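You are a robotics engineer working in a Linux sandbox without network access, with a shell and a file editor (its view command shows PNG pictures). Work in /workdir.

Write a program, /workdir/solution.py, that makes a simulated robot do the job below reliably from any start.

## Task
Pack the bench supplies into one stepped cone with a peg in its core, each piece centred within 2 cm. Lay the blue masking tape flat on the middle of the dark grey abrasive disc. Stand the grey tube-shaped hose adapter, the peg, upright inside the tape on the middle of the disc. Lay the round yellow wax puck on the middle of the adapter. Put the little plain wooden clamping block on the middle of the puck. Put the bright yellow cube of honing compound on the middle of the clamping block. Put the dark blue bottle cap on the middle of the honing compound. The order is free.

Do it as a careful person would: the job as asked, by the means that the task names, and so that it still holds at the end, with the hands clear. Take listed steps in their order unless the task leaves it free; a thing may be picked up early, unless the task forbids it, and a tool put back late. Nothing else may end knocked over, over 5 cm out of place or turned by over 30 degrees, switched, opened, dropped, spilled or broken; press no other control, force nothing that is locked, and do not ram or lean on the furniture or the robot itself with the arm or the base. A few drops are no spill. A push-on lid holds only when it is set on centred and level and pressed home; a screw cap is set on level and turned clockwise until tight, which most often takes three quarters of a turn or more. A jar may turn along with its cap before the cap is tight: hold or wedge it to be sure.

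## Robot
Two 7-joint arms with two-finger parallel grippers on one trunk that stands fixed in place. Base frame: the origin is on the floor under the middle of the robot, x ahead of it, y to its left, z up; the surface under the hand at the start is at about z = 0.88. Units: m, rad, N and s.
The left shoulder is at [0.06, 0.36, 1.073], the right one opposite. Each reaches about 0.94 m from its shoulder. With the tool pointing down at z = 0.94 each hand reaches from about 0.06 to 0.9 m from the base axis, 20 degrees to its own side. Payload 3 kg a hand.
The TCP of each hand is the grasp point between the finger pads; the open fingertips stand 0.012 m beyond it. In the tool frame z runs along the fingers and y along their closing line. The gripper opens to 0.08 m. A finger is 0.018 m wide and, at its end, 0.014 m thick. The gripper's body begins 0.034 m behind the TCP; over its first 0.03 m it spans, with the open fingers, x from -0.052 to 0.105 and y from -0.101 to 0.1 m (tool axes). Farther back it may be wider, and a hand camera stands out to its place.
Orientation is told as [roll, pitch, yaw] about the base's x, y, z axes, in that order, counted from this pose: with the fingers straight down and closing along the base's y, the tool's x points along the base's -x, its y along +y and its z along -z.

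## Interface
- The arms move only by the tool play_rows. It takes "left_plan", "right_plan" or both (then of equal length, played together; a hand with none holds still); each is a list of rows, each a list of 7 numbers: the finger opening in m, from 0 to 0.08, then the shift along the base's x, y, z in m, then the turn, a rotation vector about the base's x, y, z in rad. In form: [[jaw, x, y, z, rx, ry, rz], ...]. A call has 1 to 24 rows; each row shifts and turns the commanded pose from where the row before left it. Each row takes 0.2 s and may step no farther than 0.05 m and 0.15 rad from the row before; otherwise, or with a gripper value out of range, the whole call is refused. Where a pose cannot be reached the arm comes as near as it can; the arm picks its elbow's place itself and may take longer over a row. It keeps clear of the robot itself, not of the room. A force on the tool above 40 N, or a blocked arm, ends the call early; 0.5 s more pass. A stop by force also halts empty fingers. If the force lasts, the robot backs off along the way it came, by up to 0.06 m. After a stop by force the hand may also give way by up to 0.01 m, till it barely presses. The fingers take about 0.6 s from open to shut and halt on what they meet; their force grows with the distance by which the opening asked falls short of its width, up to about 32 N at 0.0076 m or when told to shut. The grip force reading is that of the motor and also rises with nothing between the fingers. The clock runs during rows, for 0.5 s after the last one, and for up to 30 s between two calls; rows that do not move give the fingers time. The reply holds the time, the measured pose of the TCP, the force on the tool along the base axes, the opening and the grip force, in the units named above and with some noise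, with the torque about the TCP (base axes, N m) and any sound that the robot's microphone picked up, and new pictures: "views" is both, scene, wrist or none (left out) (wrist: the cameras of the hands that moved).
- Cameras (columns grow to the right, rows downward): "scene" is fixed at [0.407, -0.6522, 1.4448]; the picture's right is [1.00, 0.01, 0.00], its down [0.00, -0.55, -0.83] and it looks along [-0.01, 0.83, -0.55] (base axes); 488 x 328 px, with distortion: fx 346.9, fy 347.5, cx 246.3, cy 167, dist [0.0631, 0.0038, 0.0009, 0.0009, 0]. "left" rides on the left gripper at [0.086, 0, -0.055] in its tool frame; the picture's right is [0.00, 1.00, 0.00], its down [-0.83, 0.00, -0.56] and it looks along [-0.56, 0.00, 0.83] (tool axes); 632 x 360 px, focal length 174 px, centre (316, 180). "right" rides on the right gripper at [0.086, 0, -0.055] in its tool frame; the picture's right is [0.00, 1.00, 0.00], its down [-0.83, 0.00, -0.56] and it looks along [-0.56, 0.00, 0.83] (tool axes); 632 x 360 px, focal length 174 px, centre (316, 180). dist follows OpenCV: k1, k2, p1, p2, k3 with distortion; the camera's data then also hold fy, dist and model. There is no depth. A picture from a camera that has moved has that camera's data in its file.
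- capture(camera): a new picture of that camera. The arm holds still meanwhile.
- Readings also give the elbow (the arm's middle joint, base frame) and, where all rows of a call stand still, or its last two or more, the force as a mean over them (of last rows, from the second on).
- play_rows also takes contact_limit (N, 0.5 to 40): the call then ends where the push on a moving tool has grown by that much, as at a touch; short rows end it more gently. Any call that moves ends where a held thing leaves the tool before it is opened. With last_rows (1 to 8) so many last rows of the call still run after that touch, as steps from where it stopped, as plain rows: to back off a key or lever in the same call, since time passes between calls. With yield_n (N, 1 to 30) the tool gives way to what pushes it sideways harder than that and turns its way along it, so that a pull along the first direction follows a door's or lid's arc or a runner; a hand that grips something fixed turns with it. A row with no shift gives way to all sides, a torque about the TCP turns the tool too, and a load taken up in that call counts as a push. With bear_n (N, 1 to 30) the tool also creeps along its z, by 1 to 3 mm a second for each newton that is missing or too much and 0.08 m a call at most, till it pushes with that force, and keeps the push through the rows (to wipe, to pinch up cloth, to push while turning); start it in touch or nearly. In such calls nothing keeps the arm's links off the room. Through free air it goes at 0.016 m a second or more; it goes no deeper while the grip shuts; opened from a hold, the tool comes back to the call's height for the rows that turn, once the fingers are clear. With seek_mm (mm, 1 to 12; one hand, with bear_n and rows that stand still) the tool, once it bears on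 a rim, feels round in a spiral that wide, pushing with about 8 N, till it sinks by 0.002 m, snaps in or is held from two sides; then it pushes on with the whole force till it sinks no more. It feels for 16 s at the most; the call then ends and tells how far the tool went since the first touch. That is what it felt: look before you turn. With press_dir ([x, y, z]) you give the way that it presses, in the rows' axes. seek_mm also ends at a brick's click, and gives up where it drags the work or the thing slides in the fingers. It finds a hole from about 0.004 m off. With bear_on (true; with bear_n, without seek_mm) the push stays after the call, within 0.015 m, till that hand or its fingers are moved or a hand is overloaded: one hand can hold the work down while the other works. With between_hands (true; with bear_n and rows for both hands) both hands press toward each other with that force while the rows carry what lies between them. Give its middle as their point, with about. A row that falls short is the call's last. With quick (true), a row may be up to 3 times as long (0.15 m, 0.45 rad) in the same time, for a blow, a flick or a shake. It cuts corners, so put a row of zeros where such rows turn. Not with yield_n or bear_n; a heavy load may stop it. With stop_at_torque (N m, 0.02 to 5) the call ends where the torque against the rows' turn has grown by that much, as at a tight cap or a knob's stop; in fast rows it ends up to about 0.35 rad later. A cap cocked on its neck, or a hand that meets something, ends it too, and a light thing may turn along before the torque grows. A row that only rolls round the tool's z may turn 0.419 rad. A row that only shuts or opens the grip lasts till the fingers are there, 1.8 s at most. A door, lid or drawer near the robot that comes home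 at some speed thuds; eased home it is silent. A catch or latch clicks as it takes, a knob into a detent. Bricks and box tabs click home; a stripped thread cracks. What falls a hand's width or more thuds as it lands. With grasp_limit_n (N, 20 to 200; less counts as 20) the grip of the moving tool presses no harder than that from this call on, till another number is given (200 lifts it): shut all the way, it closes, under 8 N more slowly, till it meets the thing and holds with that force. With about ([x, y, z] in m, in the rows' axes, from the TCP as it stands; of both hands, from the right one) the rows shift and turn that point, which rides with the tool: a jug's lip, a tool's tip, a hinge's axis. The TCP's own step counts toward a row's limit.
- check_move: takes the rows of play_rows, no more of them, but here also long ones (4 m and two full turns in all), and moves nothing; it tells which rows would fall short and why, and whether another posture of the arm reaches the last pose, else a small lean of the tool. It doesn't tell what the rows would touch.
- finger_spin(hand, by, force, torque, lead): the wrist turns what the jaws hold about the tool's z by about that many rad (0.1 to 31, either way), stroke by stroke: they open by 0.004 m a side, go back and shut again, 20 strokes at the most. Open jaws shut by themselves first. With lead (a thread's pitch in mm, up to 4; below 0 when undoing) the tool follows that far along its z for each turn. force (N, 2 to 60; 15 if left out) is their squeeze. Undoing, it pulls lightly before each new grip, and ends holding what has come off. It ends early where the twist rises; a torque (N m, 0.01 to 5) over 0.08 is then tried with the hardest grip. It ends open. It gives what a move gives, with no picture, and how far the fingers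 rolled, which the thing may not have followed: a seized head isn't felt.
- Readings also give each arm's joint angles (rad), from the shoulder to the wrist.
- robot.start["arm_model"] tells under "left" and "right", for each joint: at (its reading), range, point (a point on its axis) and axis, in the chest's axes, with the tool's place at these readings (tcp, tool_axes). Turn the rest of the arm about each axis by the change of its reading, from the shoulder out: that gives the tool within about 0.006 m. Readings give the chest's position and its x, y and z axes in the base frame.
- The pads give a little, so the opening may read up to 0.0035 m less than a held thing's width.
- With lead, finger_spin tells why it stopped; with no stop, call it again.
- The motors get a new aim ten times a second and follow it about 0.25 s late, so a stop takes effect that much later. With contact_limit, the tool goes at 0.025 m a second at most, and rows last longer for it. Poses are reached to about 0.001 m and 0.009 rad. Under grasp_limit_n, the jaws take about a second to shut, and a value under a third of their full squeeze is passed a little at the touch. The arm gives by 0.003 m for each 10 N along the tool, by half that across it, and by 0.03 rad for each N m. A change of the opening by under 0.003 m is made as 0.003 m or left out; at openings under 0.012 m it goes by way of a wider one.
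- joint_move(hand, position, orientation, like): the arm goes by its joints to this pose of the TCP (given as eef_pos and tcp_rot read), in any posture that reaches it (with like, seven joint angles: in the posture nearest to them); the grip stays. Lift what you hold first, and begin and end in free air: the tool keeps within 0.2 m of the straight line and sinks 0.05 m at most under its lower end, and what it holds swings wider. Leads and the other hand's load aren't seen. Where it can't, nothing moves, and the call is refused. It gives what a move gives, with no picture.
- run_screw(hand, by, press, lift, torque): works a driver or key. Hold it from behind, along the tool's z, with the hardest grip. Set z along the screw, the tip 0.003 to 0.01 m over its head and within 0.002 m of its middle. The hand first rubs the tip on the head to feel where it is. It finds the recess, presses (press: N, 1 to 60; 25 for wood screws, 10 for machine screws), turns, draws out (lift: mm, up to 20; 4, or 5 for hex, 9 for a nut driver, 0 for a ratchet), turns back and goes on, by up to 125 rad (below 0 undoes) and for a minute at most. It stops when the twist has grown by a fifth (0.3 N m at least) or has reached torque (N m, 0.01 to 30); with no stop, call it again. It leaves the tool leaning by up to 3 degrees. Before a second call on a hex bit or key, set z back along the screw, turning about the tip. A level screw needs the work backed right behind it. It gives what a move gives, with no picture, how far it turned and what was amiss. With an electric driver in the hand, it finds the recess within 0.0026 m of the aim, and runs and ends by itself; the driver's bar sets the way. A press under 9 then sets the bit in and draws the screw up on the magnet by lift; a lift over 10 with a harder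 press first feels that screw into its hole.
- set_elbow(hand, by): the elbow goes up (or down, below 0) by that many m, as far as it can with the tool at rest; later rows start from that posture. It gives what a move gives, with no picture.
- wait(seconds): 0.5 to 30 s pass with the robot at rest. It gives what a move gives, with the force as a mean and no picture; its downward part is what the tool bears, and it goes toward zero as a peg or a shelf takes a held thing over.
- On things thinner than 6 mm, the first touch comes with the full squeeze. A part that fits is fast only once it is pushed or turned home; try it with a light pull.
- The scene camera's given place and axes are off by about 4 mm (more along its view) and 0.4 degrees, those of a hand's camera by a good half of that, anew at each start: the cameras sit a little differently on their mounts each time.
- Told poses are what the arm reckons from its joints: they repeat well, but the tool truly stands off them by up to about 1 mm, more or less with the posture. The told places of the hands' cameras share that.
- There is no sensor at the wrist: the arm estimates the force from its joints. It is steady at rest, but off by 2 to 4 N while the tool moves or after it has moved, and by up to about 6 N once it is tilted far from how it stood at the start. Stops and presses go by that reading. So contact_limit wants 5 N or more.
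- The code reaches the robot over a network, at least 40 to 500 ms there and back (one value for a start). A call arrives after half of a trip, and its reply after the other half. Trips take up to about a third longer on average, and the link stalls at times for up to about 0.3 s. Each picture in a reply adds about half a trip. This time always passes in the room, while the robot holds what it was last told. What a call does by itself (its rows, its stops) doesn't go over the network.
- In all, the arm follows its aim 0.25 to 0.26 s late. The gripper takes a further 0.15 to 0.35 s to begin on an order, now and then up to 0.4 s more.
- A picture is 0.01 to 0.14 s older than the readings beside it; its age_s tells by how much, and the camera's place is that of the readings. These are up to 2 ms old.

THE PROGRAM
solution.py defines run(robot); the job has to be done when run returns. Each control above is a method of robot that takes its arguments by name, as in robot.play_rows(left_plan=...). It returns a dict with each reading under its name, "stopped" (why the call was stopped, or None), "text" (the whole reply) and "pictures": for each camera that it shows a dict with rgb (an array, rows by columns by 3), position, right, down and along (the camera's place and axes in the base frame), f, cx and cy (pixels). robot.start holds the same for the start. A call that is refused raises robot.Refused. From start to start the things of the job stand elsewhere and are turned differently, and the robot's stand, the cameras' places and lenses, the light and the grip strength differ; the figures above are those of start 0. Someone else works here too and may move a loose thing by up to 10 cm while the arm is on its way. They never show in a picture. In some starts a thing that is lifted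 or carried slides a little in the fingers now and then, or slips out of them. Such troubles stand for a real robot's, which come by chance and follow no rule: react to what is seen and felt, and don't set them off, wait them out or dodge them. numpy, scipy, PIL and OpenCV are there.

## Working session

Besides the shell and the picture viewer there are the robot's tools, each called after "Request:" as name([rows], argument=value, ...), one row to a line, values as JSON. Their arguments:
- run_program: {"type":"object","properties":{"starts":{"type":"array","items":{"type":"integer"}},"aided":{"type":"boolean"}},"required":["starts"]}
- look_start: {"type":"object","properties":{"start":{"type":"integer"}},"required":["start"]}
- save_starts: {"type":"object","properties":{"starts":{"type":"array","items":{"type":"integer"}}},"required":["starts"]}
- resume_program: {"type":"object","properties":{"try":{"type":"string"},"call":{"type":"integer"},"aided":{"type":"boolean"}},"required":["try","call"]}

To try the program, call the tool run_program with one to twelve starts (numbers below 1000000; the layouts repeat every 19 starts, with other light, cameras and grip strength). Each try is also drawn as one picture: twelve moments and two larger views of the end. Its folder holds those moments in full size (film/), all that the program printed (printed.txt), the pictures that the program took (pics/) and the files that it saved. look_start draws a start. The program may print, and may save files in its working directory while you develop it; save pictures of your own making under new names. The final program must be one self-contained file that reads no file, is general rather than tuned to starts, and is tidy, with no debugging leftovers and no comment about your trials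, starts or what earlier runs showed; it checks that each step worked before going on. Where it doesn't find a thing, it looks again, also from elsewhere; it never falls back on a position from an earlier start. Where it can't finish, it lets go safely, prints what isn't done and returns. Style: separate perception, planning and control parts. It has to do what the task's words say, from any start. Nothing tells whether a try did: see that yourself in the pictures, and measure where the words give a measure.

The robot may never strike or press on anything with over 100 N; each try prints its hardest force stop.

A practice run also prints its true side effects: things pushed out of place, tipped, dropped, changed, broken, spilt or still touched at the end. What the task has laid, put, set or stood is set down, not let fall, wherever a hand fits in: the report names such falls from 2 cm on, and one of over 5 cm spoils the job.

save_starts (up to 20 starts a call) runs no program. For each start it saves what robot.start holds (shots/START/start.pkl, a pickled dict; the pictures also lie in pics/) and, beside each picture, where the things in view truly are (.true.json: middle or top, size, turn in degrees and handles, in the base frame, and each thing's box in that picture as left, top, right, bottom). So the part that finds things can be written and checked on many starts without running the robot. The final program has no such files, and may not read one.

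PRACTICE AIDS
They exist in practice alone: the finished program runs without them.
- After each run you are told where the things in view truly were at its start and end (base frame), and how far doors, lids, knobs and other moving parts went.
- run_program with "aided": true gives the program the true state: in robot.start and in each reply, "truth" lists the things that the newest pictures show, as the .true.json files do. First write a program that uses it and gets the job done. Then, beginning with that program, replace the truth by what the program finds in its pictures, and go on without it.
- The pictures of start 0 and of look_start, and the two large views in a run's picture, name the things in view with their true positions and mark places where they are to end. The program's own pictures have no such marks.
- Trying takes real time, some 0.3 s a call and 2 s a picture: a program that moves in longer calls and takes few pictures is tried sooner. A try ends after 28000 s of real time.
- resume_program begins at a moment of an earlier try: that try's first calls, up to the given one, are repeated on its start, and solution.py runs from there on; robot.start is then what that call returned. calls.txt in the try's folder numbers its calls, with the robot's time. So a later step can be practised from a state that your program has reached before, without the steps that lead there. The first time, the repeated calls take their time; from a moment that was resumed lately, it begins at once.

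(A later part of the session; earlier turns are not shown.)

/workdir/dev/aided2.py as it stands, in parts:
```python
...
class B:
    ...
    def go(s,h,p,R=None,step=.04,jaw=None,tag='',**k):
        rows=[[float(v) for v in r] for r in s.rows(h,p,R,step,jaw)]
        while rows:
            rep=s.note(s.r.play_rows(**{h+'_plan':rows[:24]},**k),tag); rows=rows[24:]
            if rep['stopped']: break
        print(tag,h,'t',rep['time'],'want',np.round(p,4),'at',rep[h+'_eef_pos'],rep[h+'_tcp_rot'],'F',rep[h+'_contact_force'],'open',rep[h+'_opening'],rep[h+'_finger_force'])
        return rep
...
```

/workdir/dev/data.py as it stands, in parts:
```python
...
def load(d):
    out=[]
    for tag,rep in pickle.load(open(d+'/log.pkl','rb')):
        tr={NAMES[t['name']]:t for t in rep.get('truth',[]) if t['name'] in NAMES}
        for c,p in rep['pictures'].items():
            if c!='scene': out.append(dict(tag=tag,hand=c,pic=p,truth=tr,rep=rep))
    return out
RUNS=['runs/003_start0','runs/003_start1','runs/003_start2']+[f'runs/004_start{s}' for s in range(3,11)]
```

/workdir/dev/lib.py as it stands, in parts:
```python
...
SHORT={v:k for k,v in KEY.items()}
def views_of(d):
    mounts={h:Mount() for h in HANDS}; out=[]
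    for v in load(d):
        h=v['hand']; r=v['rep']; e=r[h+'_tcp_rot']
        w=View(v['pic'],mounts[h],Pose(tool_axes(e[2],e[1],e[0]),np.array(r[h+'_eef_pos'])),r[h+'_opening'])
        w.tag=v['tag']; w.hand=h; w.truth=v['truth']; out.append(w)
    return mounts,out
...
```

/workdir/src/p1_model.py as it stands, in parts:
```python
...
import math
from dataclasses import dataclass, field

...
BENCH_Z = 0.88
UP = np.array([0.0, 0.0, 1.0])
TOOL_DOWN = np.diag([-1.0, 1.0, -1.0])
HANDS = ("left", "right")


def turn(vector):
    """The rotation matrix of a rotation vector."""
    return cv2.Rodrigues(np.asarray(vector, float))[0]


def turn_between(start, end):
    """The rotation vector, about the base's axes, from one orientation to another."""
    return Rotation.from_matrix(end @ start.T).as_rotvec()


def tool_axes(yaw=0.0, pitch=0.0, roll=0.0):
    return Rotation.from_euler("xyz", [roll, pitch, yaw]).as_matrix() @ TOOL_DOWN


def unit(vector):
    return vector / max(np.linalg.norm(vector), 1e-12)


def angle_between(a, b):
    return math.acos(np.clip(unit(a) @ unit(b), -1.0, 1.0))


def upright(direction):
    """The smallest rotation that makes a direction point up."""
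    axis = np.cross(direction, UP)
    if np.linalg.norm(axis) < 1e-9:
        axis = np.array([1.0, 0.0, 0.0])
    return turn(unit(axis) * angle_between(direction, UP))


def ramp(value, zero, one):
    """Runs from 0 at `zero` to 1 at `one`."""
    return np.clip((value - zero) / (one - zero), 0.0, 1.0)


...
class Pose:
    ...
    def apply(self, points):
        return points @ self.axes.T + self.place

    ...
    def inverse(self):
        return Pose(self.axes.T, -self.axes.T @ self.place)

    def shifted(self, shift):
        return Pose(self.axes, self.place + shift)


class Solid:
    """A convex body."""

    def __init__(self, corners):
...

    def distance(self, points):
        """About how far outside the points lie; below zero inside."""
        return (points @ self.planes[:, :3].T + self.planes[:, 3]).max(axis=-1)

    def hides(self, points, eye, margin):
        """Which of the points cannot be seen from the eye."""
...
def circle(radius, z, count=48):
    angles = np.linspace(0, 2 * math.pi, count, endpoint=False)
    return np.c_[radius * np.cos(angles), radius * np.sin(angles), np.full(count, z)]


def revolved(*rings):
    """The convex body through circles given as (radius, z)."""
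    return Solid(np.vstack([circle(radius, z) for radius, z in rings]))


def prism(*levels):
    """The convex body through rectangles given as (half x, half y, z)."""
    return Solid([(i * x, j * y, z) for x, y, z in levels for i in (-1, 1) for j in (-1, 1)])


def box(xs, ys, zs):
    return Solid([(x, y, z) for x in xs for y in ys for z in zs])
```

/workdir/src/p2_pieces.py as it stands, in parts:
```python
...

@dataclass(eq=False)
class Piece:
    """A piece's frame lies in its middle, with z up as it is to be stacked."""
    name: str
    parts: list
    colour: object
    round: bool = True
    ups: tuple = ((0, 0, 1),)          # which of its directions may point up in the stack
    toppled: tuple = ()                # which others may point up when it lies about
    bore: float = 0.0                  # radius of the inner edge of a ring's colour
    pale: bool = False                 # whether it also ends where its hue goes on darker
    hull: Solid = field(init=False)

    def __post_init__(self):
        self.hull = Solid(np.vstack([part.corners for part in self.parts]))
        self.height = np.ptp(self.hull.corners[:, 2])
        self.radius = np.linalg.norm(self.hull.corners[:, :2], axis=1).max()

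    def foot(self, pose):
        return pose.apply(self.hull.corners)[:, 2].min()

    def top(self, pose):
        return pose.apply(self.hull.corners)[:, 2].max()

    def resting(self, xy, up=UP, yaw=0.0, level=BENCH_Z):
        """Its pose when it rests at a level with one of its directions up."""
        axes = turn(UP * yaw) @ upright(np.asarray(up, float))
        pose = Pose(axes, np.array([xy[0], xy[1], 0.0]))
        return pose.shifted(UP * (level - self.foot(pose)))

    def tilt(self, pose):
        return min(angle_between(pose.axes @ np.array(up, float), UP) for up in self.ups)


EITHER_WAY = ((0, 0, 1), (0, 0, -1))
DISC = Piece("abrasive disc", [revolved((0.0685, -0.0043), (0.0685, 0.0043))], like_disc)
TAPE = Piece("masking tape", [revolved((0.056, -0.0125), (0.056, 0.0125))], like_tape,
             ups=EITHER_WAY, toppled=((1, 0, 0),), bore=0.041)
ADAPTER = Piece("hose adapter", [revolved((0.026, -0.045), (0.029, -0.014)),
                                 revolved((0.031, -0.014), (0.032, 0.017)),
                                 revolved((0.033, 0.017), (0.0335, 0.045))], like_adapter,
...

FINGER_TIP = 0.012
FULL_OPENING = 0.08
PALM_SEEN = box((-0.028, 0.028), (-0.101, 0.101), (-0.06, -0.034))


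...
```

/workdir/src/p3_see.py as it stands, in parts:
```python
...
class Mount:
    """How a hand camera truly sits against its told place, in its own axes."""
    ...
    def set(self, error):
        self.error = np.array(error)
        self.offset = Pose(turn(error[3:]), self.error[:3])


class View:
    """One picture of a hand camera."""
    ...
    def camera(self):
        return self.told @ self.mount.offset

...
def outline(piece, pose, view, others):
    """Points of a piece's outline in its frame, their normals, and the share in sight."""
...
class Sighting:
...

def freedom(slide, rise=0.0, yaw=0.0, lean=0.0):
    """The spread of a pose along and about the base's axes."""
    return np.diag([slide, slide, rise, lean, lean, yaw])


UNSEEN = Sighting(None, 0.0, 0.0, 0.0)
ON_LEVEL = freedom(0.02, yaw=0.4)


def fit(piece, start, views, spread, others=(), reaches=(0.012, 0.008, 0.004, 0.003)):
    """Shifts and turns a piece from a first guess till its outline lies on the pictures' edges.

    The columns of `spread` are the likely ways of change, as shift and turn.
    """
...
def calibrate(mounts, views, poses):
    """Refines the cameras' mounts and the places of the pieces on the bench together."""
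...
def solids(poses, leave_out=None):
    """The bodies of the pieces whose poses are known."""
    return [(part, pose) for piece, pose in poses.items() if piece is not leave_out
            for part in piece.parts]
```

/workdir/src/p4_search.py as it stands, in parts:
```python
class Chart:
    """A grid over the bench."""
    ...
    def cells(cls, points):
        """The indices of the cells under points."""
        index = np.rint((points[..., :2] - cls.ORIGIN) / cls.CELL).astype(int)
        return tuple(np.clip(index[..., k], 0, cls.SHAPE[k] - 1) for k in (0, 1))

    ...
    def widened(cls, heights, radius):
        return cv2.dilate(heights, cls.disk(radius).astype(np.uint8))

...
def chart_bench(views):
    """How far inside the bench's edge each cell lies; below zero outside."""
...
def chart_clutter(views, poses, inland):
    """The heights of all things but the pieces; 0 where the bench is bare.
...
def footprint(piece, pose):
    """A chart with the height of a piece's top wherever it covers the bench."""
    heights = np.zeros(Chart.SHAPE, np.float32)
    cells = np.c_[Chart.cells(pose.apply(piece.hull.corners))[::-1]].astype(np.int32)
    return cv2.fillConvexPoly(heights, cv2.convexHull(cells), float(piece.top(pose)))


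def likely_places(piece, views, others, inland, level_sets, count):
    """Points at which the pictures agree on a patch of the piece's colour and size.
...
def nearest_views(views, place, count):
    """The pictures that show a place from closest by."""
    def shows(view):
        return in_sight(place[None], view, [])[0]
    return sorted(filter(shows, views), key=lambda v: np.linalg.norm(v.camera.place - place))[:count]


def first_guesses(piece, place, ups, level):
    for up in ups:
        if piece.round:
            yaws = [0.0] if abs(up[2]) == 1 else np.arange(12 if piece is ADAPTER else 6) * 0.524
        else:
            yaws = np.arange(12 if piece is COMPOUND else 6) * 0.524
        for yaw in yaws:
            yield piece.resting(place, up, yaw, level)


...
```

View /workdir/dev/z.png

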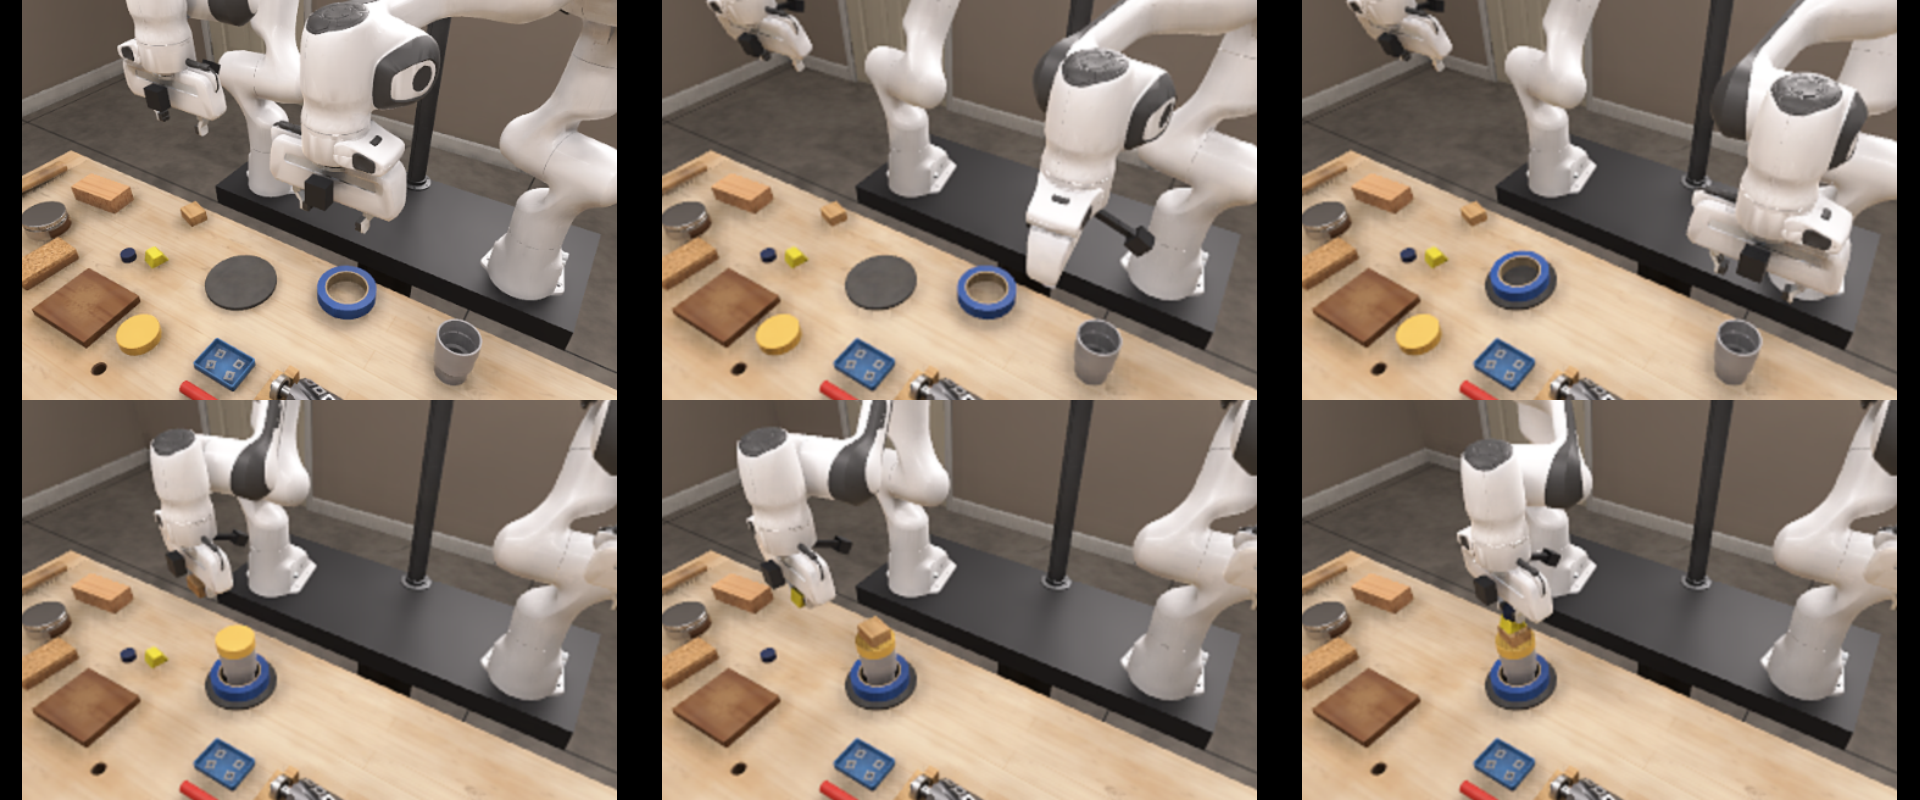

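```bash
cd /workdir; grep -v "^$" runs/004_start6/printed.txt | grep -A14 "^yaw" | grep -v truth | tail -22 | cut -c1-170; python3 - <<'E'
import pickle
L=pickle.load(open('runs/004_start6/log.pkl','rb'))
print(L[0][1]['arm_model']['right'])
print(L[-1][1].keys())
E
grep -i -B1 -A1 "short" runs/00*/calls.txt | head -8 | cut -c1-400; grep -rh "check" runs/002_start0/printed.txt | head -3 | cut -c1-600
```

```text
yaw 0.3141592653589793 [-0.  0.  0.] 0.00899999999999998
over right t 199.8 want [ 0.3   -0.353  1.1  ] at [0.2998, -0.3528, 1.1003] [0.0, -0.002, 0.316] F [-1.5, -0.1, -2.5] open 0.0799 0.0
over right t 200.9 want [ 0.3   -0.353  0.996] at [0.3004, -0.3523, 0.9963] [0.0, 0.004, 0.314] F [-1.4, 1.2, -2.2] open 0.0799 0.0
pre right t 202.1 want [ 0.3   -0.353  0.936] at [0.3, -0.3536, 0.9631] [0.0, 0.0, 0.314] F [0.1, 1.9, -2.4] open 0.0799 0.0
grip right t 203.4 F [0.1, 1.4, -2.5] T [-0.2, 0.0, 0.17] open 0.0551 0.0
down right t 204.2 want [ 0.3   -0.353  0.895] at [0.3, -0.353, 0.9631] [0.0, 0.0, 0.314] F [0.1, 1.4, -2.4] open 0.0551 0.0
grip right t 205.5 F [0.2, 1.4, -2.4] T [-0.2, 0.01, 0.17] open 0.0 28.7
EMPTY
grip right t 206.9 F [0.1, 1.4, -2.4] T [-0.2, 0.0, 0.17] open 0.0799 0.0
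yaw 0.3141592653589793 [-0.  0.  0.] 0.00899999999999998
over right t 208.3 want [ 0.3   -0.353  1.1  ] at [0.3003, -0.3526, 1.0995] [0.0, -0.004, 0.314] F [-2.1, 0.0, -2.3] open 0.0799 0.0
over right t 209.5 want [ 0.3   -0.353  0.996] at [0.2997, -0.3533, 0.9969] [0.0, 0.002, 0.314] F [-0.9, 0.6, -3.0] open 0.0799 0.1
pre right t 210.6 want [ 0.3   -0.353  0.936] at [0.2999, -0.3533, 0.9639] [0.0, 0.0, 0.314] F [-0.9, 1.2, -2.6] open 0.0799 0.0
grip right t 211.9 F [-1.0, 1.4, -2.3] T [-0.25, -0.12, 0.17] open 0.0551 0.0
down right t 212.7 want [ 0.3   -0.353  0.895] at [0.2999, -0.3533, 0.9638] [0.0, 0.0, 0.314] F [-0.9, 1.3, -2.3] open 0.0551 0.0
grip right t 214.1 F [-0.9, 1.4, -2.3] T [-0.25, -0.12, 0.17] open 0.0 28.7
EMPTY
grip right t 215.5 F [-0.9, 1.3, -2.3] T [-0.24, -0.12, 0.17] open 0.0799 0.1
 right t 219.2 want [0.433 0.055 1.17 ] at [0.4335, 0.0544, 1.1693] [-0.003, -0.007, -0.005] F [-1.9, 0.5, -2.2] open 0.0799 0.1
 right t 222.3 want [0.433 0.005 1.12 ] at [0.4337, 0.0048, 1.1201] [0.005, -0.002, 1.573] F [-1.0, 0.6, -2.6] open 0.0799 0.2
 right t 224.2 want [ 0.433 -0.035  1.06 ] at [0.4328, -0.0338, 1.06] [-0.005, 0.002, 1.572] F [0.0, 0.3, -2.6] open 0.0799 0.0
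 right t 228.0 want [ 0.35 -0.45  1.2 ] at [0.3505, -0.4495, 1.2013] [0.0, 0.0, -0.005] F [0.0, 0.3, -3.2] open 0.0799 0.0
{'at': [0.36338, 0.10297, 0.08011, 1.5605, -0.00873, 1.47725, 0.44471], 'range': [[-2.86234, 2.86234], [-1.72788, 1.72788], [-2.86234, 2.86234], [0.10472, 3.03687], [-2.86234, 2.86234], [-0.57596, 3.12414], [-3.64774, 2.07694]], 'point': [[0.06, -0.36, 0.0], [0.06, -0.36, 0.0], [0.0904, -0.3484, 0.3143], [0.1645, -0.3132, 0.3059], [0.517, -0.1464, 0.3526], [0.517, -0.1464, 0.3526], [0.5966, -0.1086, 0.2457]], 'axis': [[0.0, 0.0, 1.0], [-0.3554, 0.9347, 0.0], [0.0961, 0.0366, 0.9947], [-0.4286, 0.9034, 0.0082], [0.8993, 0.4275, -0.0922], [-0.4294, 0.9031, -0.0005], [0.0013, 0.0, -1.0]], 'slides': [False, False, False, False, False, False, False], 'tcp': [0.5967, -0.1086, 0.1457], 'tool_axes': [[-1.0, 0.001, -0.0013], [0.001, 1.0, 0.0], [0.0013, 0.0, -1.0]]}
dict_keys(['stopped', 'text', 'time', 'left_eef_pos', 'left_tcp_rot', 'left_contact_force', 'left_ft_torque', 'left_opening', 'left_finger_force', 'left_joint angles', 'left_elbow', 'right_eef_pos', 'right_tcp_rot', 'right_contact_force', 'right_ft_torque', 'right_opening', 'right_finger_force', 'right_joint angles', 'right_elbow', 'chest position', 'chest axes', 'truth', 'pictures', 'arm_model', "left joints allow a turn about the tool's z of", "right joints allow a turn about the tool's z of", 'taken', 'left_mean force', 'right_mean force', 'stopped in row 5 (left hand)', 'stopped in row 10 (left hand)', 'stopped in row 8 (left hand)', 'stopped in row 11 (right hand)', 'stopped in row 8 (right hand)', 'right hand out of reach, approached as far as the arm can'])
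```

```bash
cd /workdir; python3 - <<'E'
p='/workdir/src/p2_pieces.py'; s=open(p).read()
a=s.index('@dataclass(eq=False)'); b=s.index('FINGER_TIP = ')
s=s[:a]+'''@dataclass
class Pinch:
    """A place where the fingers can take a piece, in its frame."""
    middle: tuple
    line: tuple
    width: float
    cost: float = 0.0


@dataclass(eq=False)
class Piece:
    """A piece's frame lies in its middle, with z up as it is to be stacked."""
    name: str
    parts: list
    colour: object
    pinches: tuple = ()
    round: bool = True
    ups: tuple = ((0, 0, 1),)    # which of its directions are to point up in the stack
    spare_ups: tuple = ()        # which will do where it cannot be turned that way
    lying_ups: tuple = ()        # which others may point up after a fall
    bore: float = 0.0            # the radius at which a ring's colour ends inside
    pale: bool = False           # whether it also ends where its hue goes on darker

    def __post_init__(self):
        self.corners = np.vstack([part.corners for part in self.parts])
        self.height = np.ptp(self.corners[:, 2])
        self.radius = np.linalg.norm(self.corners[:, :2], axis=1).max()

    def foot(self, pose):
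        return pose.apply(self.corners)[:, 2].min()

    def top(self, pose):
        return pose.apply(self.corners)[:, 2].max()

    def resting(self, axes, xy, level):
        """Its pose when it rests at a level, turned as given."""
        pose = Pose(axes, np.array([xy[0], xy[1], 0.0]))
        return pose.shifted(UP * (level - self.foot(pose)))

    def tilt(self, pose):
        return min(angle_between(pose.axes @ up, UP) for up in self.ups + self.spare_ups)


X, Y = (1, 0, 0), (0, 1, 0)
MIDDLE = (0, 0, 0)
EITHER_WAY = ((0, 0, 1), (0, 0, -1))

DISC = Piece("abrasive disc", [revolved((0.0685, -0.0043), (0.0685, 0.0043))], like_disc)
TAPE = Piece(
    "masking tape", [revolved((0.056, -0.0125), (0.056, 0.0125))], like_tape,
    (Pinch((0, 0.047, 0), Y, 0.018), Pinch((0, -0.047, 0), Y, 0.018)), ups=EITHER_WAY, bore=0.041)
ADAPTER = Piece(
    "hose adapter",
    [revolved((0.026, -0.045), (0.029, -0.014)), revolved((0.031, -0.014), (0.032, 0.017)),
     revolved((0.033, 0.017), (0.0335, 0.045))], like_adapter,
    (Pinch((0, 0, 0.023), Y, 0.067), Pinch((0, 0, 0.034), Y, 0.067, 1.0),
     Pinch((0, 0, -0.028), Y, 0.054, 5.0)),
    spare_ups=((0, 0, -1),), lying_ups=((1, 0, -0.09),), pale=True)
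PUCK = Piece(
    "wax puck", [revolved((0.0352, -0.011), (0.036, -0.009), (0.036, 0.009), (0.035, 0.011))],
    like_puck, (Pinch(MIDDLE, Y, 0.072),), ups=EITHER_WAY, lying_ups=(X,))
BLOCK = Piece(
    "clamping block", [prism((0.024, 0.0198, -0.013), (0.024, 0.0198, 0.013))], like_block,
    (Pinch(MIDDLE, X, 0.048), Pinch(MIDDLE, Y, 0.04), Pinch(MIDDLE, (0, 0, 1), 0.026)),
    round=False, ups=EITHER_WAY, spare_ups=(Y, X))
COMPOUND = Piece(
    "honing compound",
    [Solid(np.vstack([
        prism((0.016, 0.0174, -0.013), (0.017, 0.0187, -0.0105)).corners,
        prism((0.017, 0.0097, 0.011), (0.016, 0.0075, 0.013)).corners + (0, 0.0018, 0)]))],
    like_compound,
    (Pinch(MIDDLE, X, 0.036), Pinch(MIDDLE, Y, 0.038, 12.0), Pinch(MIDDLE, (0, 0, 1), 0.026)),
    round=False, spare_ups=(X, (-1, 0, 0), (0, 0, -1)), lying_ups=((0, -1, -0.33), (0, 1, -0.5)))
CAP = Piece(
    "bottle cap", [revolved((0.0148, -0.008), (0.0148, 0.006), (0.014, 0.008))], like_cap,
    (Pinch(MIDDLE, Y, 0.03),), ups=EITHER_WAY, lying_ups=(X,))

PIECES = (DISC, TAPE, ADAPTER, PUCK, BLOCK, COMPOUND, CAP)
SUPPORT = {TAPE: DISC, ADAPTER: DISC, PUCK: ADAPTER, BLOCK: PUCK, COMPOUND: BLOCK, CAP: COMPOUND}

'''+s[b:]
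s=s.replace('''PALM_SEEN = box((-0.028, 0.028), (-0.101, 0.101), (-0.06, -0.034))
''','''PALM_DEPTH = 0.034
PALM = box((-0.028, 0.028), (-0.101, 0.101), (-0.06, -PALM_DEPTH))
''')
s+='''

def finger_points(opening):
    """Points on the fingers' undersides and outer faces, in the tool's frame."""
    profile = ((0.0, FINGER_TIP), (0.007, FINGER_TIP), (0.014, FINGER_TIP), (0.016, -0.008),
               (0.026, -0.022))
    return np.array([(x, side * (opening / 2 + y), z)
                     for side in (-1, 1) for x in (-0.009, 0.0, 0.009) for y, z in profile])


def patch(xs, ys, z, spacing):
    spans = [np.linspace(low, high, math.ceil((high - low) / spacing) + 1) for low, high in (xs, ys)]
    return np.array([(x, y, z) for x in spans[0] for y in spans[1]])


# The gripper's flat body, the camera's stalk across it and the wrist's column.
BODY_POINTS = np.vstack(
    [patch((-0.034, 0.034), (-0.103, 0.103), z, spacing)
     for z, spacing in ((-PALM_DEPTH, 0.013), (-0.065, 0.025), (-0.1, 0.025), (-0.15, 0.035))]
    + [patch((-0.054, 0.107), (-0.028, 0.028), z, 0.015) for z in (-PALM_DEPTH, -0.075)]
    + [circle(0.055, z, 12) for z in (-0.12, -0.17, -0.22, -0.27)])
'''
open(p,'w').write(s)
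p='/workdir/src/p1_model.py'; s=open(p).read()
s=s.replace("from dataclasses import dataclass, field","from collections import Counter\nfrom dataclasses import dataclass, replace")
s=s.replace('''HANDS = ("left", "right")
''','''SHOULDERS = {"left": np.array([0.06, 0.36, 1.073]), "right": np.array([0.06, -0.36, 1.073])}
HANDS = tuple(SHOULDERS)
''')
s=s.replace('''    def shifted(self, shift):
        return Pose(self.axes, self.place + shift)
''','''    def shifted(self, shift):
        return Pose(self.axes, self.place + shift)

    def is_near(self, other, distance, angle):
        return (np.linalg.norm(self.place - other.place) <= distance
                and np.linalg.norm(turn_between(self.axes, other.axes)) <= angle)
''')
s=s.replace('''    def distance(self, points):
        """About how far outside the points lie; below zero inside."""
        return (points @ self.planes[:, :3].T + self.planes[:, 3]).max(axis=-1)

''','')
s=s.replace('''def upright(direction):
    """The smallest rotation that makes a direction point up."""
''','''def apart(a, b):
    """The distance of two places as seen from above."""
    return math.hypot(a[0] - b[0], a[1] - b[1])


def upright(direction):
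    """The smallest rotation that makes a direction point up."""
    direction = np.asarray(direction, float)
''')
open(p,'w').write(s)
p='/workdir/src/p3_see.py'; s=open(p).read()
s=s.replace("PALM_SEEN","PALM")
s=s.replace('''UNSEEN = Sighting(None, 0.0, 0.0, 0.0)
ON_LEVEL = freedom(0.02, yaw=0.4)
''','''def on_level(piece, pose):
    """The spread of a piece that only slides and turns on what it rests on."""
    return freedom(0.02, yaw=0.0 if piece.round and abs(pose.axes[2, 2]) > 0.9 else 0.4)


def in_fingers(tool):
    """The spread of a piece that may have slid between the pads."""
    x, y, z = tool.axes.T
    spread = np.zeros((6, 6))
    spread[:3, :3] = np.c_[0.004 * x, 0.001 * y, 0.005 * z]
    spread[3:, 3:] = np.c_[0.01 * x, 0.08 * y, 0.02 * z]
    return spread
''')
s=s.replace('''def freedom(slide''','''UNSEEN = Sighting(None, 0.0, 0.0, 0.0)


def best_of(sightings):
    return max(sightings, key=lambda sighting: sighting.quality, default=UNSEEN)


def freedom(slide''')
open(p,'w').write(s)
p='/workdir/src/p4_search.py'; s=open(p).read()
s=s.replace("piece.hull.corners","piece.corners")
a=s.index('def first_guesses')
s=s[:a]+'''def ways_to_rest(piece, ups):
    """The turns of a piece with one of the directions up, but for those that look alike."""
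    for up in ups:
        if piece.round and abs(up[2]) == 1:
            count = 1
        else:
            count = 12 if piece in (ADAPTER, COMPOUND) else 6
        for step in range(count):
            yield turn(UP * step * math.pi / 6) @ upright(up)


def rough_fits(piece, guesses, views, others, spread=None):
    """Fits from each guess in two of the pictures, the best first."""
    fits = [fit(piece, guess, views[:2], on_level(piece, guess) if spread is None else spread,
                others, (0.014, 0.007)) for guess in guesses]
    return sorted(fits, key=lambda sighting: -sighting.quality)


def fit_on_bench(piece, place, ups, views, others):
    guesses = [piece.resting(axes, place, BENCH_Z) for axes in ways_to_rest(piece, ups)]
    return best_of(fit(piece, rough.pose, views, on_level(piece, rough.pose), others)
                   for rough in rough_fits(piece, guesses, views, others)[:4])


def find_standing(piece, views, others, inland):
    """The best sighting of a piece that stands on the bench the right way up."""
    levels = BENCH_Z + piece.height * np.array([0.9] if piece.bore else [0.2, 0.8])
    return best_of(fit_on_bench(piece, place, piece.ups[:1], nearest_views(views, place, 5), others)
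                   for place in likely_places(piece, views, others, inland, [levels], 6))


def find_fallen(piece, views, others, inland):
    """The best sighting of a piece however it lies, on the bench or on other things."""
    ups = piece.ups[:1] + piece.spare_ups + piece.lying_ups
    level_sets = [[z] for z in BENCH_Z + np.arange(0.01, 0.2, 0.012)]
    loose = freedom(0.015, 0.015, 0.4, 0.3)
    flat, propped = [find_standing(piece, views, others, inland)], []
    for place in likely_places(piece, views, others, inland, level_sets, 6):
        near = nearest_views(views, place, 5)
        if place[2] < BENCH_Z + 0.06:
            flat.append(fit_on_bench(piece, place, ups, near, others))
        if len(near) > 1 and best_of(flat).quality < 0.93:
            guesses = [Pose(axes, place) for axes in ways_to_rest(piece, ups)]
            for rough in rough_fits(piece, guesses, near, others, loose)[:3]:
                propped.append(fit(piece, fit(piece, rough.pose, near, loose, others).pose,
                                   near, loose, others))
    flat = best_of(flat)
    propped = best_of(s for s in propped if piece.foot(s.pose) > BENCH_Z - 0.004)
    return propped if propped.quality > flat.quality + 0.06 else flat


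class Scene:
    """What is known of the bench and of where the pieces are."""

    SURE = 0.6

    def __init__(self):
        self.poses = {}
        self.inland = np.full(Chart.SHAPE, 1.0)
        self.clutter = np.zeros(Chart.SHAPE, np.float32)

    def chart(self, views, mounts):
        """Finds the pieces, sets the cameras right by them and charts the other things."""
        self.inland = chart_bench(views)
        sightings = {piece: find_standing(piece, views, [], self.inland) for piece in PIECES}
        self.poses = calibrate(mounts, views, {piece: sighting.pose for piece, sighting
                                               in sightings.items() if sighting.quality > 0.4})
        self.inland = chart_bench(views)
        self.update(views)
        self.clutter = chart_clutter(views, self.poses, self.inland)

    def confirm(self, piece, views):
        """Refines a piece's pose. Tells whether it is there; None if that cannot be seen."""
        pose, others = self.poses[piece], solids(self.poses, piece)
        views = [view for view in views if np.linalg.norm(view.camera.place - pose.place) < 0.45]
        views = sorted(views, key=lambda view: -outline(piece, pose, view, others)[2])[:5]
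        if not views or outline(piece, pose, views[0], others)[2] < 0.3:
            return None
        sighting = fit(piece, pose, views, on_level(piece, pose), others)
        if sighting.quality >= self.SURE:
            self.poses[piece] = sighting.pose
        return bool(sighting.quality >= self.SURE)

    def drop_missing(self, views, pieces):
        """Forgets the poses of those pieces that the pictures show to be gone."""
        for piece in pieces:
            if piece in self.poses and self.confirm(piece, views) is False:
                del self.poses[piece]

    def update(self, views):
        """Checks the known pieces in pictures from several sides and seeks the others."""
        self.drop_missing(views, PIECES)
        for piece in PIECES:
            if piece not in self.poses:
                sighting = find_fallen(piece, views, solids(self.poses), self.inland)
                if sighting.quality >= self.SURE:
                    self.poses[piece] = sighting.pose

    def piece_heights(self, leave_out=None):
        heights = np.zeros(Chart.SHAPE, np.float32)
        for piece, pose in self.poses.items():
            if piece is not leave_out:
                heights = np.maximum(heights, footprint(piece, pose))
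        return heights


class Load:
    """A piece in the fingers. Its slides are measured against a picture taken at the grip."""

    def __init__(self, piece, pose, view):
        self.piece = piece
        self.in_tool = view.tool.inverse() @ pose
        self.seen = view.tool.inverse() @ fit(piece, pose, [view], in_fingers(view.tool)).pose

    def watch(self, view):
        """Takes note of a slide; tells whether there was one."""
        guesses = [(view.tool @ self.seen).shifted(-UP * sink) for sink in (0.0, 0.008, 0.016)]
        sighting = best_of(fit(self.piece, guess, [view], in_fingers(view.tool)) for guess in guesses)
        if sighting.quality < 0.5 or sighting.pose.is_near(guesses[0], 0.0025, 0.09):
            return False
        seen = view.tool.inverse() @ sighting.pose
        self.in_tool = seen @ self.seen.inverse() @ self.in_tool
        self.seen = seen
        return True
'''
open(p,'w').write(s)
E
cat > src/p5_plan.py <<'E'


# =============================================================================
# Planning
# =============================================================================

def bearing(hand, place):
    return math.atan2(place[1] - SHOULDERS[hand][1], place[0] - SHOULDERS[hand][0])


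def twist(hand, tool):
    """The tool's yaw against the arm's direction, counted the way the wrist can turn."""
    x = upright(-tool.axes[:, 2]) @ tool.axes[:, 0]
    return (math.atan2(-x[1], -x[0]) - bearing(hand, tool.place) + 2.35) % (2 * math.pi) - 2.35


def wrist_place(hand, tool):
    along = tool.axes[:, 2]
    flange = tool.place - 0.207 * along
    out = flange - SHOULDERS[hand]
    return flange - 0.088 * unit(out - (out @ along) * along)


def strain(hand, tool):
    """How awkward a pose is for an arm; infinite where it is out of reach."""
    span = np.linalg.norm(wrist_place(hand, tool) - SHOULDERS[hand])
    turned, lean = twist(hand, tool), angle_between(tool.axes[:, 2], -UP)
    if not (0.215 < span < 0.712 and -1.9 < turned < 3.4 and lean < 1.1):
        return math.inf
    return (2 * abs(span - 0.45) + 2 * ramp(span, 0.25, 0.215) + 2 * ramp(span, 0.68, 0.712)
            + 0.3 * abs(turned) + ramp(turned, -1.5, -1.9) + ramp(turned, 2.0, 3.4) + 3 * lean)


def body_points(hand, tool):
    """Points on the hand's body and under the wrist and forearm, in the base frame."""
    wrist = wrist_place(hand, tool)
    back = unit((SHOULDERS[hand] - wrist) * (1, 1, 0))
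    forearm = patch((-0.04, 0.16), (-0.08, 0.08), -0.065, 0.04) @ [back, np.cross(UP, back), UP]
    return np.vstack([tool.apply(BODY_POINTS), wrist + forearm])


class Relief:
    """Tells how far points keep from the things of a height chart."""

    MARGINS = np.array([0.0, 0.005, 0.01, 0.015, 0.02, 0.03])

    def __init__(self, heights):
        self.layers = np.dstack([Chart.widened(heights, margin) for margin in self.MARGINS])
        self.sideways = np.r_[-1.0, self.MARGINS[:-1]]

    def gap(self, points):
        return np.maximum(points[:, 2:] - self.layers[Chart.cells(points)], self.sideways).min()


class Surroundings:
    """All that is in the way while one piece is handled."""

    def __init__(self, scene, piece=None):
        pieces = scene.piece_heights(leave_out=piece)
        self.inland, self.heights = scene.inland, np.maximum(pieces, scene.clutter)
        self.pieces, self.clutter = Relief(pieces), Relief(scene.clutter)
        self.hazard = np.maximum(ramp(scene.inland, 0.1, 0.02),
                                 Chart.widened(scene.clutter, 0.03) > 0)

    def tightness(self, hand, tool, opening):
        """A cost for how near the hand comes to things; infinite where it would hit them."""
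        fingers, body = tool.apply(finger_points(opening)), body_points(hand, tool)
        finger_gap, body_gap = self.pieces.gap(fingers), self.pieces.gap(body)
        finger_room, body_room = self.clutter.gap(fingers), self.clutter.gap(body)
        over_bench = body[:, 2].min() - BENCH_Z
        if min(finger_gap, body_gap - 0.004, over_bench - 0.004, body_room + 0.012,
               finger_room + 0.012) < 0:
            return math.inf
        return (3 * ramp(min(finger_gap, finger_room), 0.015, 0.0) + 2 * (finger_gap < 0.001)
                + 5 * ramp(body_gap, 0.02, 0.004) + ramp(over_bench, 0.015, 0.004)
                + 2 * ramp(body_room, 0.015, 0.0) + 8 * ramp(body_room, 0.0, -0.012)
                + 12 * ramp(finger_room, 0.001, -0.012))

    def free_spots(self, piece, near, stack):
        """Some bare places of the bench, well away from the stack and the edge."""
        room = ndimage.distance_transform_edt(self.heights == 0) * Chart.CELL
        free = ((room > piece.radius + 0.035) & (self.inland > piece.radius + 0.04)
                & (np.linalg.norm(Chart.XY - stack[:2], axis=2) > 0.19) & (Chart.XY[..., 0] < 0.75))
        spots = []
        for xy in sorted(Chart.XY[free], key=lambda xy: apart(xy, near)):
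            if len(spots) < 5 and all(apart(xy, spot) > 0.1 for spot in spots):
                spots.append(np.r_[xy, BENCH_Z])
        return spots


@dataclass
class Move:
    """One way to take a piece and to set it down."""
    piece: Piece
    hand: str
    width: float
    in_tool: Pose       # the piece in the tool's frame
    goal: Pose          # the piece where it is set down
    cost: float

    @property
    def opening(self):
        return min(self.width + 0.024, FULL_OPENING)

    def tool_at(self, pose):
        return pose @ self.in_tool.inverse()

    def drawn_back(self, tool):
        """The tool's pose with the fingertips clear of the piece."""
        behind = -self.in_tool.apply(self.piece.corners)[:, 2].min()
        return tool.shifted(-tool.axes[:, 2] * (behind + FINGER_TIP + 0.018))


def pinch_lines(piece, pose):
    """The pinches whose closing line lies about level, each with its middle and that line."""
    frames = [pose]
    if piece.round:
        axis = pose.axes[:, 2]
        level = unit(np.cross(axis, UP)) if abs(axis[2]) < 0.999 else pose.axes[:, 1]
        axes = np.c_[np.cross(level, axis), level, axis]
        frames = [Pose(axes @ turn(UP * step * math.pi / 12), pose.place) for step in range(24)]
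    for frame in frames:
        for pinch in piece.pinches:
            line = frame.axes @ pinch.line
            if abs(line[2]) < 0.6:
                for sign in (1,) if piece.round else (1, -1):
                    yield pinch, frame.apply(np.array(pinch.middle)), sign * line


def grips(piece, pose, rightings):
    """Tool poses that hold a piece, with fingertips that stay over its foot at both ends."""
    for pinch, middle, line in pinch_lines(piece, pose):
        down = unit(line * line[2] - UP)
        for lean in np.radians([0, -15, 15, -30, 30, -42, 42]):
            along = turn(line * lean) @ down
            axes = np.c_[np.cross(line, along), line, along]
            corners = pose.apply(piece.corners) - middle
            tips = finger_points(pinch.width) @ axes.T
            for righting, cost in rightings:
                ups = (UP, righting[2])
                if max(along @ up for up in ups) > -0.45:
                    continue
                back = max(0.0, 0.004 - PALM_DEPTH - (corners @ along).min(),
                           *(((corners @ up).min() + 0.0015 - (tips @ up).min()) / -(along @ up)
                             for up in ups))
                for lift in (back, back + 0.008):
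                    if lift < 0.0145:
                        yield (Pose(axes, middle - lift * along), pinch.width, righting,
                               pinch.cost + cost + 400 * (lift - back) + 60 * back + 3 * abs(line[2]))


def plan_moves(piece, pose, spots, surroundings, as_it_lies=False):
    """The ways to bring a piece to one of the spots, the best first."""
    rightings = [(upright(pose.axes @ up), 0.0) for up in piece.ups]
    rightings += [(upright(pose.axes @ up), 20.0) for up in piece.spare_ups]
    if as_it_lies:
        rightings += [(upright(pose.axes @ up), 10.0) for up in piece.lying_ups]
    picks = []
    for tool, width, righting, cost in grips(piece, pose, rightings):
        for hand in HANDS:
            move = Move(piece, hand, width, tool.inverse() @ pose, pose, cost + strain(hand, tool))
            if move.cost < math.inf and strain(hand, move.drawn_back(tool)) < math.inf:
                move.cost += surroundings.tightness(hand, tool, move.opening)
                lean = angle_between(righting @ tool.axes[:, 2], -UP)
                picks.append((move.cost + 3 * lean, move, righting))
    moves = []
    for cost, move, righting in sorted(picks, key=lambda pick: pick[0]):
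        if cost == math.inf or len(moves) > 150 * len(spots):
            break
        passing = surroundings.tightness(move.hand, move.drawn_back(move.tool_at(pose)), move.opening)
        for spot in spots:
            for yaw in np.arange(-5, 7) * math.pi / 6:
                goal = piece.resting(turn(UP * yaw) @ righting @ pose.axes, spot, spot[2])
                tool = move.tool_at(goal)
                cost = (move.cost + passing + strain(move.hand, tool) + 0.2 * abs(yaw)
                        + 3 * apart(spot, pose.place))
                if cost < math.inf:
                    cost += surroundings.tightness(move.hand, tool, move.opening)
                if cost < math.inf:
                    moves.append(replace(move, goal=goal, cost=cost))
    return sorted(moves, key=lambda move: move.cost)


def sweep(hand, start, end, via, spacing):
    """Tool poses from one pose to another by way of a point, turning as the wrist can."""
    yaws = [bearing(hand, tool.place) + twist(hand, tool) for tool in (start, end)]
    leans = [turn_between(tool_axes(yaw), tool.axes) for yaw, tool in zip(yaws, (start, end))]
    corners = np.array([start.place, via, end.place])
    marks = np.cumsum([0.0, apart(start.place, via) + 1e-6, apart(via, end.place) + 1e-6])
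    angle = abs(yaws[1] - yaws[0]) + np.linalg.norm(leans[1] - leans[0])
    count = math.ceil(max(marks[-1] / spacing, angle / 0.13))
    return [Pose(turn(leans[0] + share * (leans[1] - leans[0]))
                 @ tool_axes(yaws[0] + share * (yaws[1] - yaws[0])),
                 np.array([np.interp(share * marks[-1], marks, corners[:, k]) for k in range(3)]))
            for share in np.linspace(0, 1, count + 1)]


def detours(start, end):
    """Points between two places that a path may go by, the straight way first."""
    aside = np.cross(UP, unit((end - start) * (1, 1, 0)))
    yield (start + end) / 2
    if apart(start, end) > 0.06:
        for offset in (0.04, -0.04, 0.08, -0.08, 0.13, -0.13, 0.2, -0.2):
            for share in (0.5, 0.25, 0.75):
                yield start + share * (end - start) + offset * aside


def lifted_path(hand, tools, points, ceiling, keep_low):
    """The tool poses at heights where the hand and the points in its frame clear a chart."""
    heights = []
    for tool in tools:
        cloud = np.vstack([body_points(hand, tool), tool.apply(points)])
        lift = (ceiling[Chart.cells(cloud)] - cloud[:, 2]).max()
        heights.append(tool.place[2] + (lift if keep_low else max(lift, 0.0)))
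    heights = ndimage.grey_closing(ndimage.maximum_filter1d(heights, 3), 7, mode="nearest")
    path = [tool.shifted(UP * (z - tool.place[2])) for tool, z in zip(tools, heights)]
    return path if all(strain(hand, tool) < math.inf for tool in path[1:]) else None


def plan_travel(hand, start, end, opening, surroundings):
    """A path of the empty hand, well above all things, that ends over or at a pose."""
    floor = BENCH_Z + (0.11 if apart(start.place, end.place) > 0.03 else 0.02)
    ceiling = np.maximum(Chart.widened(surroundings.heights, 0.02) + 0.03, floor)
    for via in detours(start.place, end.place):
        tools = sweep(hand, start, end, via, 0.035)
        if path := lifted_path(hand, tools, finger_points(opening), ceiling, False):
            return path
    return None


def plan_carry(move, start, end, surroundings):
    """A path of the loaded hand that ends over a pose.

    It keeps low and over bare bench, where a piece that slips does least harm.
    """
    piece, hand = move.piece, move.hand
    spokes = np.vstack([piece.corners * (share, share, 1) for share in (1.0, 0.6, 0.2)])
    points = np.vstack([finger_points(move.width), move.in_tool.apply(spokes)])
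    ceiling = np.maximum(Chart.widened(surroundings.heights, 0.015) + 0.02, BENCH_Z + 0.012)
    best, least = None, math.inf
    for via in detours(start.place, end.place):
        if path := lifted_path(hand, sweep(hand, start, end, via, 0.02), points, ceiling, True):
            poses = [tool @ move.in_tool for tool in path]
            cost = sum(apart(a.place, b.place) * (1 + 25 * (piece.foot(b) - BENCH_Z))
                       * (1 + 2 * surroundings.hazard[Chart.cells(b.place)])
                       for a, b in zip(poses, poses[1:]))
            if cost < least:
                best, least = path, cost
    return best


def first_leg(path):
    """The part of a carrying path up to its climb, after which the load is looked at."""
    heights = np.array([tool.place[2] for tool in path])
    climb = np.flatnonzero(heights < heights.min() + 0.01)[-1]
    return path[:min(climb, 12) + 1] if 2 < climb and (climb < len(path) - 1 or climb > 14) else path


def survey_poses(hand):
    side = math.copysign(1, SHOULDERS[hand][1])
    return [Pose(tool_axes(side * yaw, pitch), np.array([x, side * y, z]))
            for x, y, z, yaw, pitch in (
                (0.42, 0.47, 1.17, 0.0, 0.25), (0.64, 0.45, 1.14, 0.0, 0.45),
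                (0.72, 0.28, 1.12, -1.5, 0.0), (0.50, 0.25, 1.12, -1.5, 0.0),
                (0.42, 0.10, 1.17, 0.0, 0.25), (0.62, 0.10, 1.14, 0.0, 0.45),
                (0.72, 0.15, 1.12, 1.3, 0.0), (0.50, 0.20, 1.12, 1.3, 0.0))]


def poses_around(hand, place, height):
    """Those poses within reach from which the hand's camera sees a place from all sides."""
    poses = []
    for turned in (-1.5, 0.0, 1.5, 3.0):
        axes = tool_axes(bearing(hand, place) + turned)
        poses.append(Pose(axes, np.r_[place[:2], height] + 0.04 * axes[:, 0]))
    return [tool for tool in poses if strain(hand, tool) < math.inf]


def rest_pose(hand):
    return Pose(tool_axes(), np.array([0.3, math.copysign(0.62, SHOULDERS[hand][1]), 1.22]))


def stack_spot(piece, poses):
    """Where the middle of a piece's underside belongs."""
    support = SUPPORT[piece]
    guide = TAPE if piece is ADAPTER else support
    return np.r_[poses[guide].place[:2], support.top(poses[support])]


def sits_right(piece, poses, tolerance):
    """Whether a piece stands level on the middle of its support."""
    support = SUPPORT[piece]
    if not all(needed in poses for needed in (piece, support, DISC)):
        return False
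    pose = poses[piece]
    return (apart(pose.place, poses[support].place) <= tolerance
            and apart(pose.place, poses[DISC].place) <= 0.017
            and abs(piece.foot(pose) - support.top(poses[support])) < 0.005
            and piece.tilt(pose) < 0.1)


def in_the_way(piece, poses):
    """The topmost piece that has to go before this one can be stacked, or None."""
    at_goal = piece.resting(np.eye(3), stack_spot(piece, poses), stack_spot(piece, poses)[2])
    later = [other for other in PIECES[PIECES.index(piece) + 1:] if other in poses]
    blocking = []
    for other in later:
        covers = footprint(other, poses[other])
        lying_on = (covers[footprint(piece, poses[piece]) > 0] > 0).sum() > 4 and (
            poses[other].place[2] > poses[piece].place[2] + 0.006)
        if lying_on or (covers[footprint(piece, at_goal) > 0] > piece.foot(at_goal)).any():
            blocking.append(other)
    return max(blocking, key=lambda other: other.top(poses[other]), default=None)
E
cat > src/p6_control.py <<'E'


# =============================================================================
# Control
# =============================================================================

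class Setback(Exception):
    """A step did not work; the job goes on from what is seen next."""


class Arm:
    """One arm with its gripper and its camera."""

    def __init__(self, robot, hand):
        self.robot, self.hand = robot, hand
        self.mount = Mount()
        self.jaw = FULL_OPENING
        self._read(robot.start)
        self.aim = self.tool

    def _read(self, reply):
        roll, pitch, yaw = reply[f"{self.hand}_tcp_rot"]
        self.tool = Pose(tool_axes(yaw, pitch, roll), np.array(reply[f"{self.hand}_eef_pos"]))
        self.opening = reply[f"{self.hand}_opening"]

    def _rows(self, path, stride, swing):
        rows = []
        for start, end in zip([self.aim] + path, path):
            shift, spin = end.place - start.place, turn_between(start.axes, end.axes)
            count = math.ceil(max(np.linalg.norm(shift) / stride, np.linalg.norm(spin) / swing, 1))
            rows += [[self.jaw] + (np.r_[shift, spin] / count).tolist()] * count
        return rows

    def _play(self, rows, **options):
        try:
            reply = self.robot.play_rows(**{f"{self.hand}_plan": rows}, **options)
        except self.robot.Refused as refusal:
            raise Setback(f"a move was refused: {refusal}") from refusal
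        self._read(reply)
        for row in rows:
            self.aim = Pose(turn(row[4:]) @ self.aim.axes, self.aim.place + row[1:4])
        fell_short = any("out of reach" in key for key in reply)
        if reply["stopped"] or fell_short or not self.tool.is_near(self.aim, 0.004, 0.04):
            self.aim = self.tool
            return False
        return True

    def follow(self, path, stride=0.04, **options):
        """Moves along tool poses; tells whether it got to the last."""
        rows = self._rows(path, stride, 0.14)
        return all(self._play(rows[k:k + 24], **options) for k in range(0, len(rows), 24))

    def can_follow(self, path):
        keys = path[::-math.ceil(len(path) / 24)][::-1]
        try:
            reply = self.robot.check_move(**{f"{self.hand}_plan": self._rows(keys, 4.0, 4.0)})
        except self.robot.Refused:
            return False
        return "would fall short" not in reply["text"]

    def set_jaw(self, opening):
        self.jaw = float(opening)
        self._play([[self.jaw] + [0.0] * 6])

    @property
    def is_holding(self):
        return self.jaw == 0 and self.opening > 0.006

    def look(self):
        picture = self.robot.capture(camera=self.hand)["pictures"][self.hand]
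        return View(picture, self.mount, self.tool, self.opening)


class Job:
    """Builds the stack from the bottom up, always going by what the cameras last showed."""

    ROUNDS = 45
    SEARCHES = 3
    FINE = 0.005        # how far off its middle a piece is left at first
    FAIR = 0.015        # how far off it is left after several tries, or under other pieces

    def __init__(self, robot):
        self.arms = {hand: Arm(robot, hand) for hand in HANDS}
        self.scene = Scene()
        self.laid = set()               # pieces that were set down on the stack and checked there
        self.tries = Counter()
        self.failed_grips = []
        self.searches = 0

    # The job as a whole

    def build(self):
        self.scene.chart(self.survey(), [arm.mount for arm in self.arms.values()])
        for _ in range(self.ROUNDS):
            try:
                if not self.undone():
                    self.review(self.scene.poses[DISC].place)
                    if not self.undone():
                        return
                if not self.advance(self.undone()[0]):
                    return
            except Setback as setback:
                print(f"Setback: {setback}.")

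    def undone(self):
        """The pieces from the lowest one on that isn't in its place."""
        poses = self.scene.poses
        self.laid = {piece for piece in self.laid if sits_right(piece, poses, self.FAIR)}
        for level, piece in enumerate(PIECES):
            if piece not in (poses if piece is DISC else self.laid):
                return PIECES[level:]
        return ()

    def advance(self, piece):
        """Does the next thing toward stacking a piece; tells whether there was any."""
        poses = self.scene.poses
        if piece not in poses:
            return self.search(piece)
        if other := in_the_way(piece, poses):
            return self.put_aside(other)
        surroundings = Surroundings(self.scene, piece)
        moves = plan_moves(piece, poses[piece], [stack_spot(piece, poses)], surroundings)
        if move := self.first_workable(moves, surroundings):
            self.transfer(move, onto_stack=True)
            return True
        return self.put_aside(piece) or self.dig_out(piece)

    def put_aside(self, piece):
        """Moves a piece to a free spot from which it can be stacked later."""
        poses, surroundings = self.scene.poses, Surroundings(self.scene, piece)
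        spots = surroundings.free_spots(piece, poses[piece].place, poses[DISC].place)
        moves = plan_moves(piece, poses[piece], spots, surroundings, as_it_lies=True)
        move = self.first_workable(leading_on(moves, poses[DISC].place, surroundings), surroundings)
        if move:
            self.transfer(move, onto_stack=False)
        return move is not None

    def dig_out(self, piece):
        """Takes pieces off the stack till one that lies against it can be put aside."""
        poses = self.scene.poses
        if apart(poses[piece].place, poses[DISC].place) < 0.16:
            for above in reversed(PIECES[1:PIECES.index(piece)]):
                if not self.put_aside(above):
                    break
                if self.put_aside(piece):
                    return True
        return False

    def finish(self):
        """Lets go of anything held, clears the hands and tells what is left undone."""
        for arm in self.arms.values():
            try:
                if arm.is_holding:
                    arm.follow([arm.aim.shifted(-UP * 0.25)], stride=0.005, contact_limit=6)
                    arm.set_jaw(min(arm.opening + 0.02, FULL_OPENING))
                self.rest(arm)
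            except Setback as setback:
                print(f"The {arm.hand} hand did not get back: {setback}.")
        if undone := self.undone():
            print("Not done: " + ", ".join(piece.name for piece in undone) + ".")
        else:
            print("The stack is complete.")

    # Looking

    def survey(self):
        views = []
        for arm in self.arms.values():
            self.rest(self.other(arm))
            views += self.look_from(arm, survey_poses(arm.hand))
        return views

    def look_from(self, arm, tools):
        views = []
        for tool in tools:
            try:
                self.travel(arm, tool)
            except Setback as setback:
                print(f"Looking from where the hand is: {setback}.")
            views.append(arm.look())
        return views

    def review(self, place):
        """Looks at a place from all sides and brings the pieces' poses up to date."""
        height = max(1.11, float(self.scene.piece_heights().max()) + 0.07)
        arm = max(self.arms.values(), key=lambda arm: (
            len(poses_around(arm.hand, place, height)), -apart(arm.tool.place, place)))
        self.rest(self.other(arm))
        self.scene.update(self.look_from(arm, poses_around(arm.hand, place, height)))

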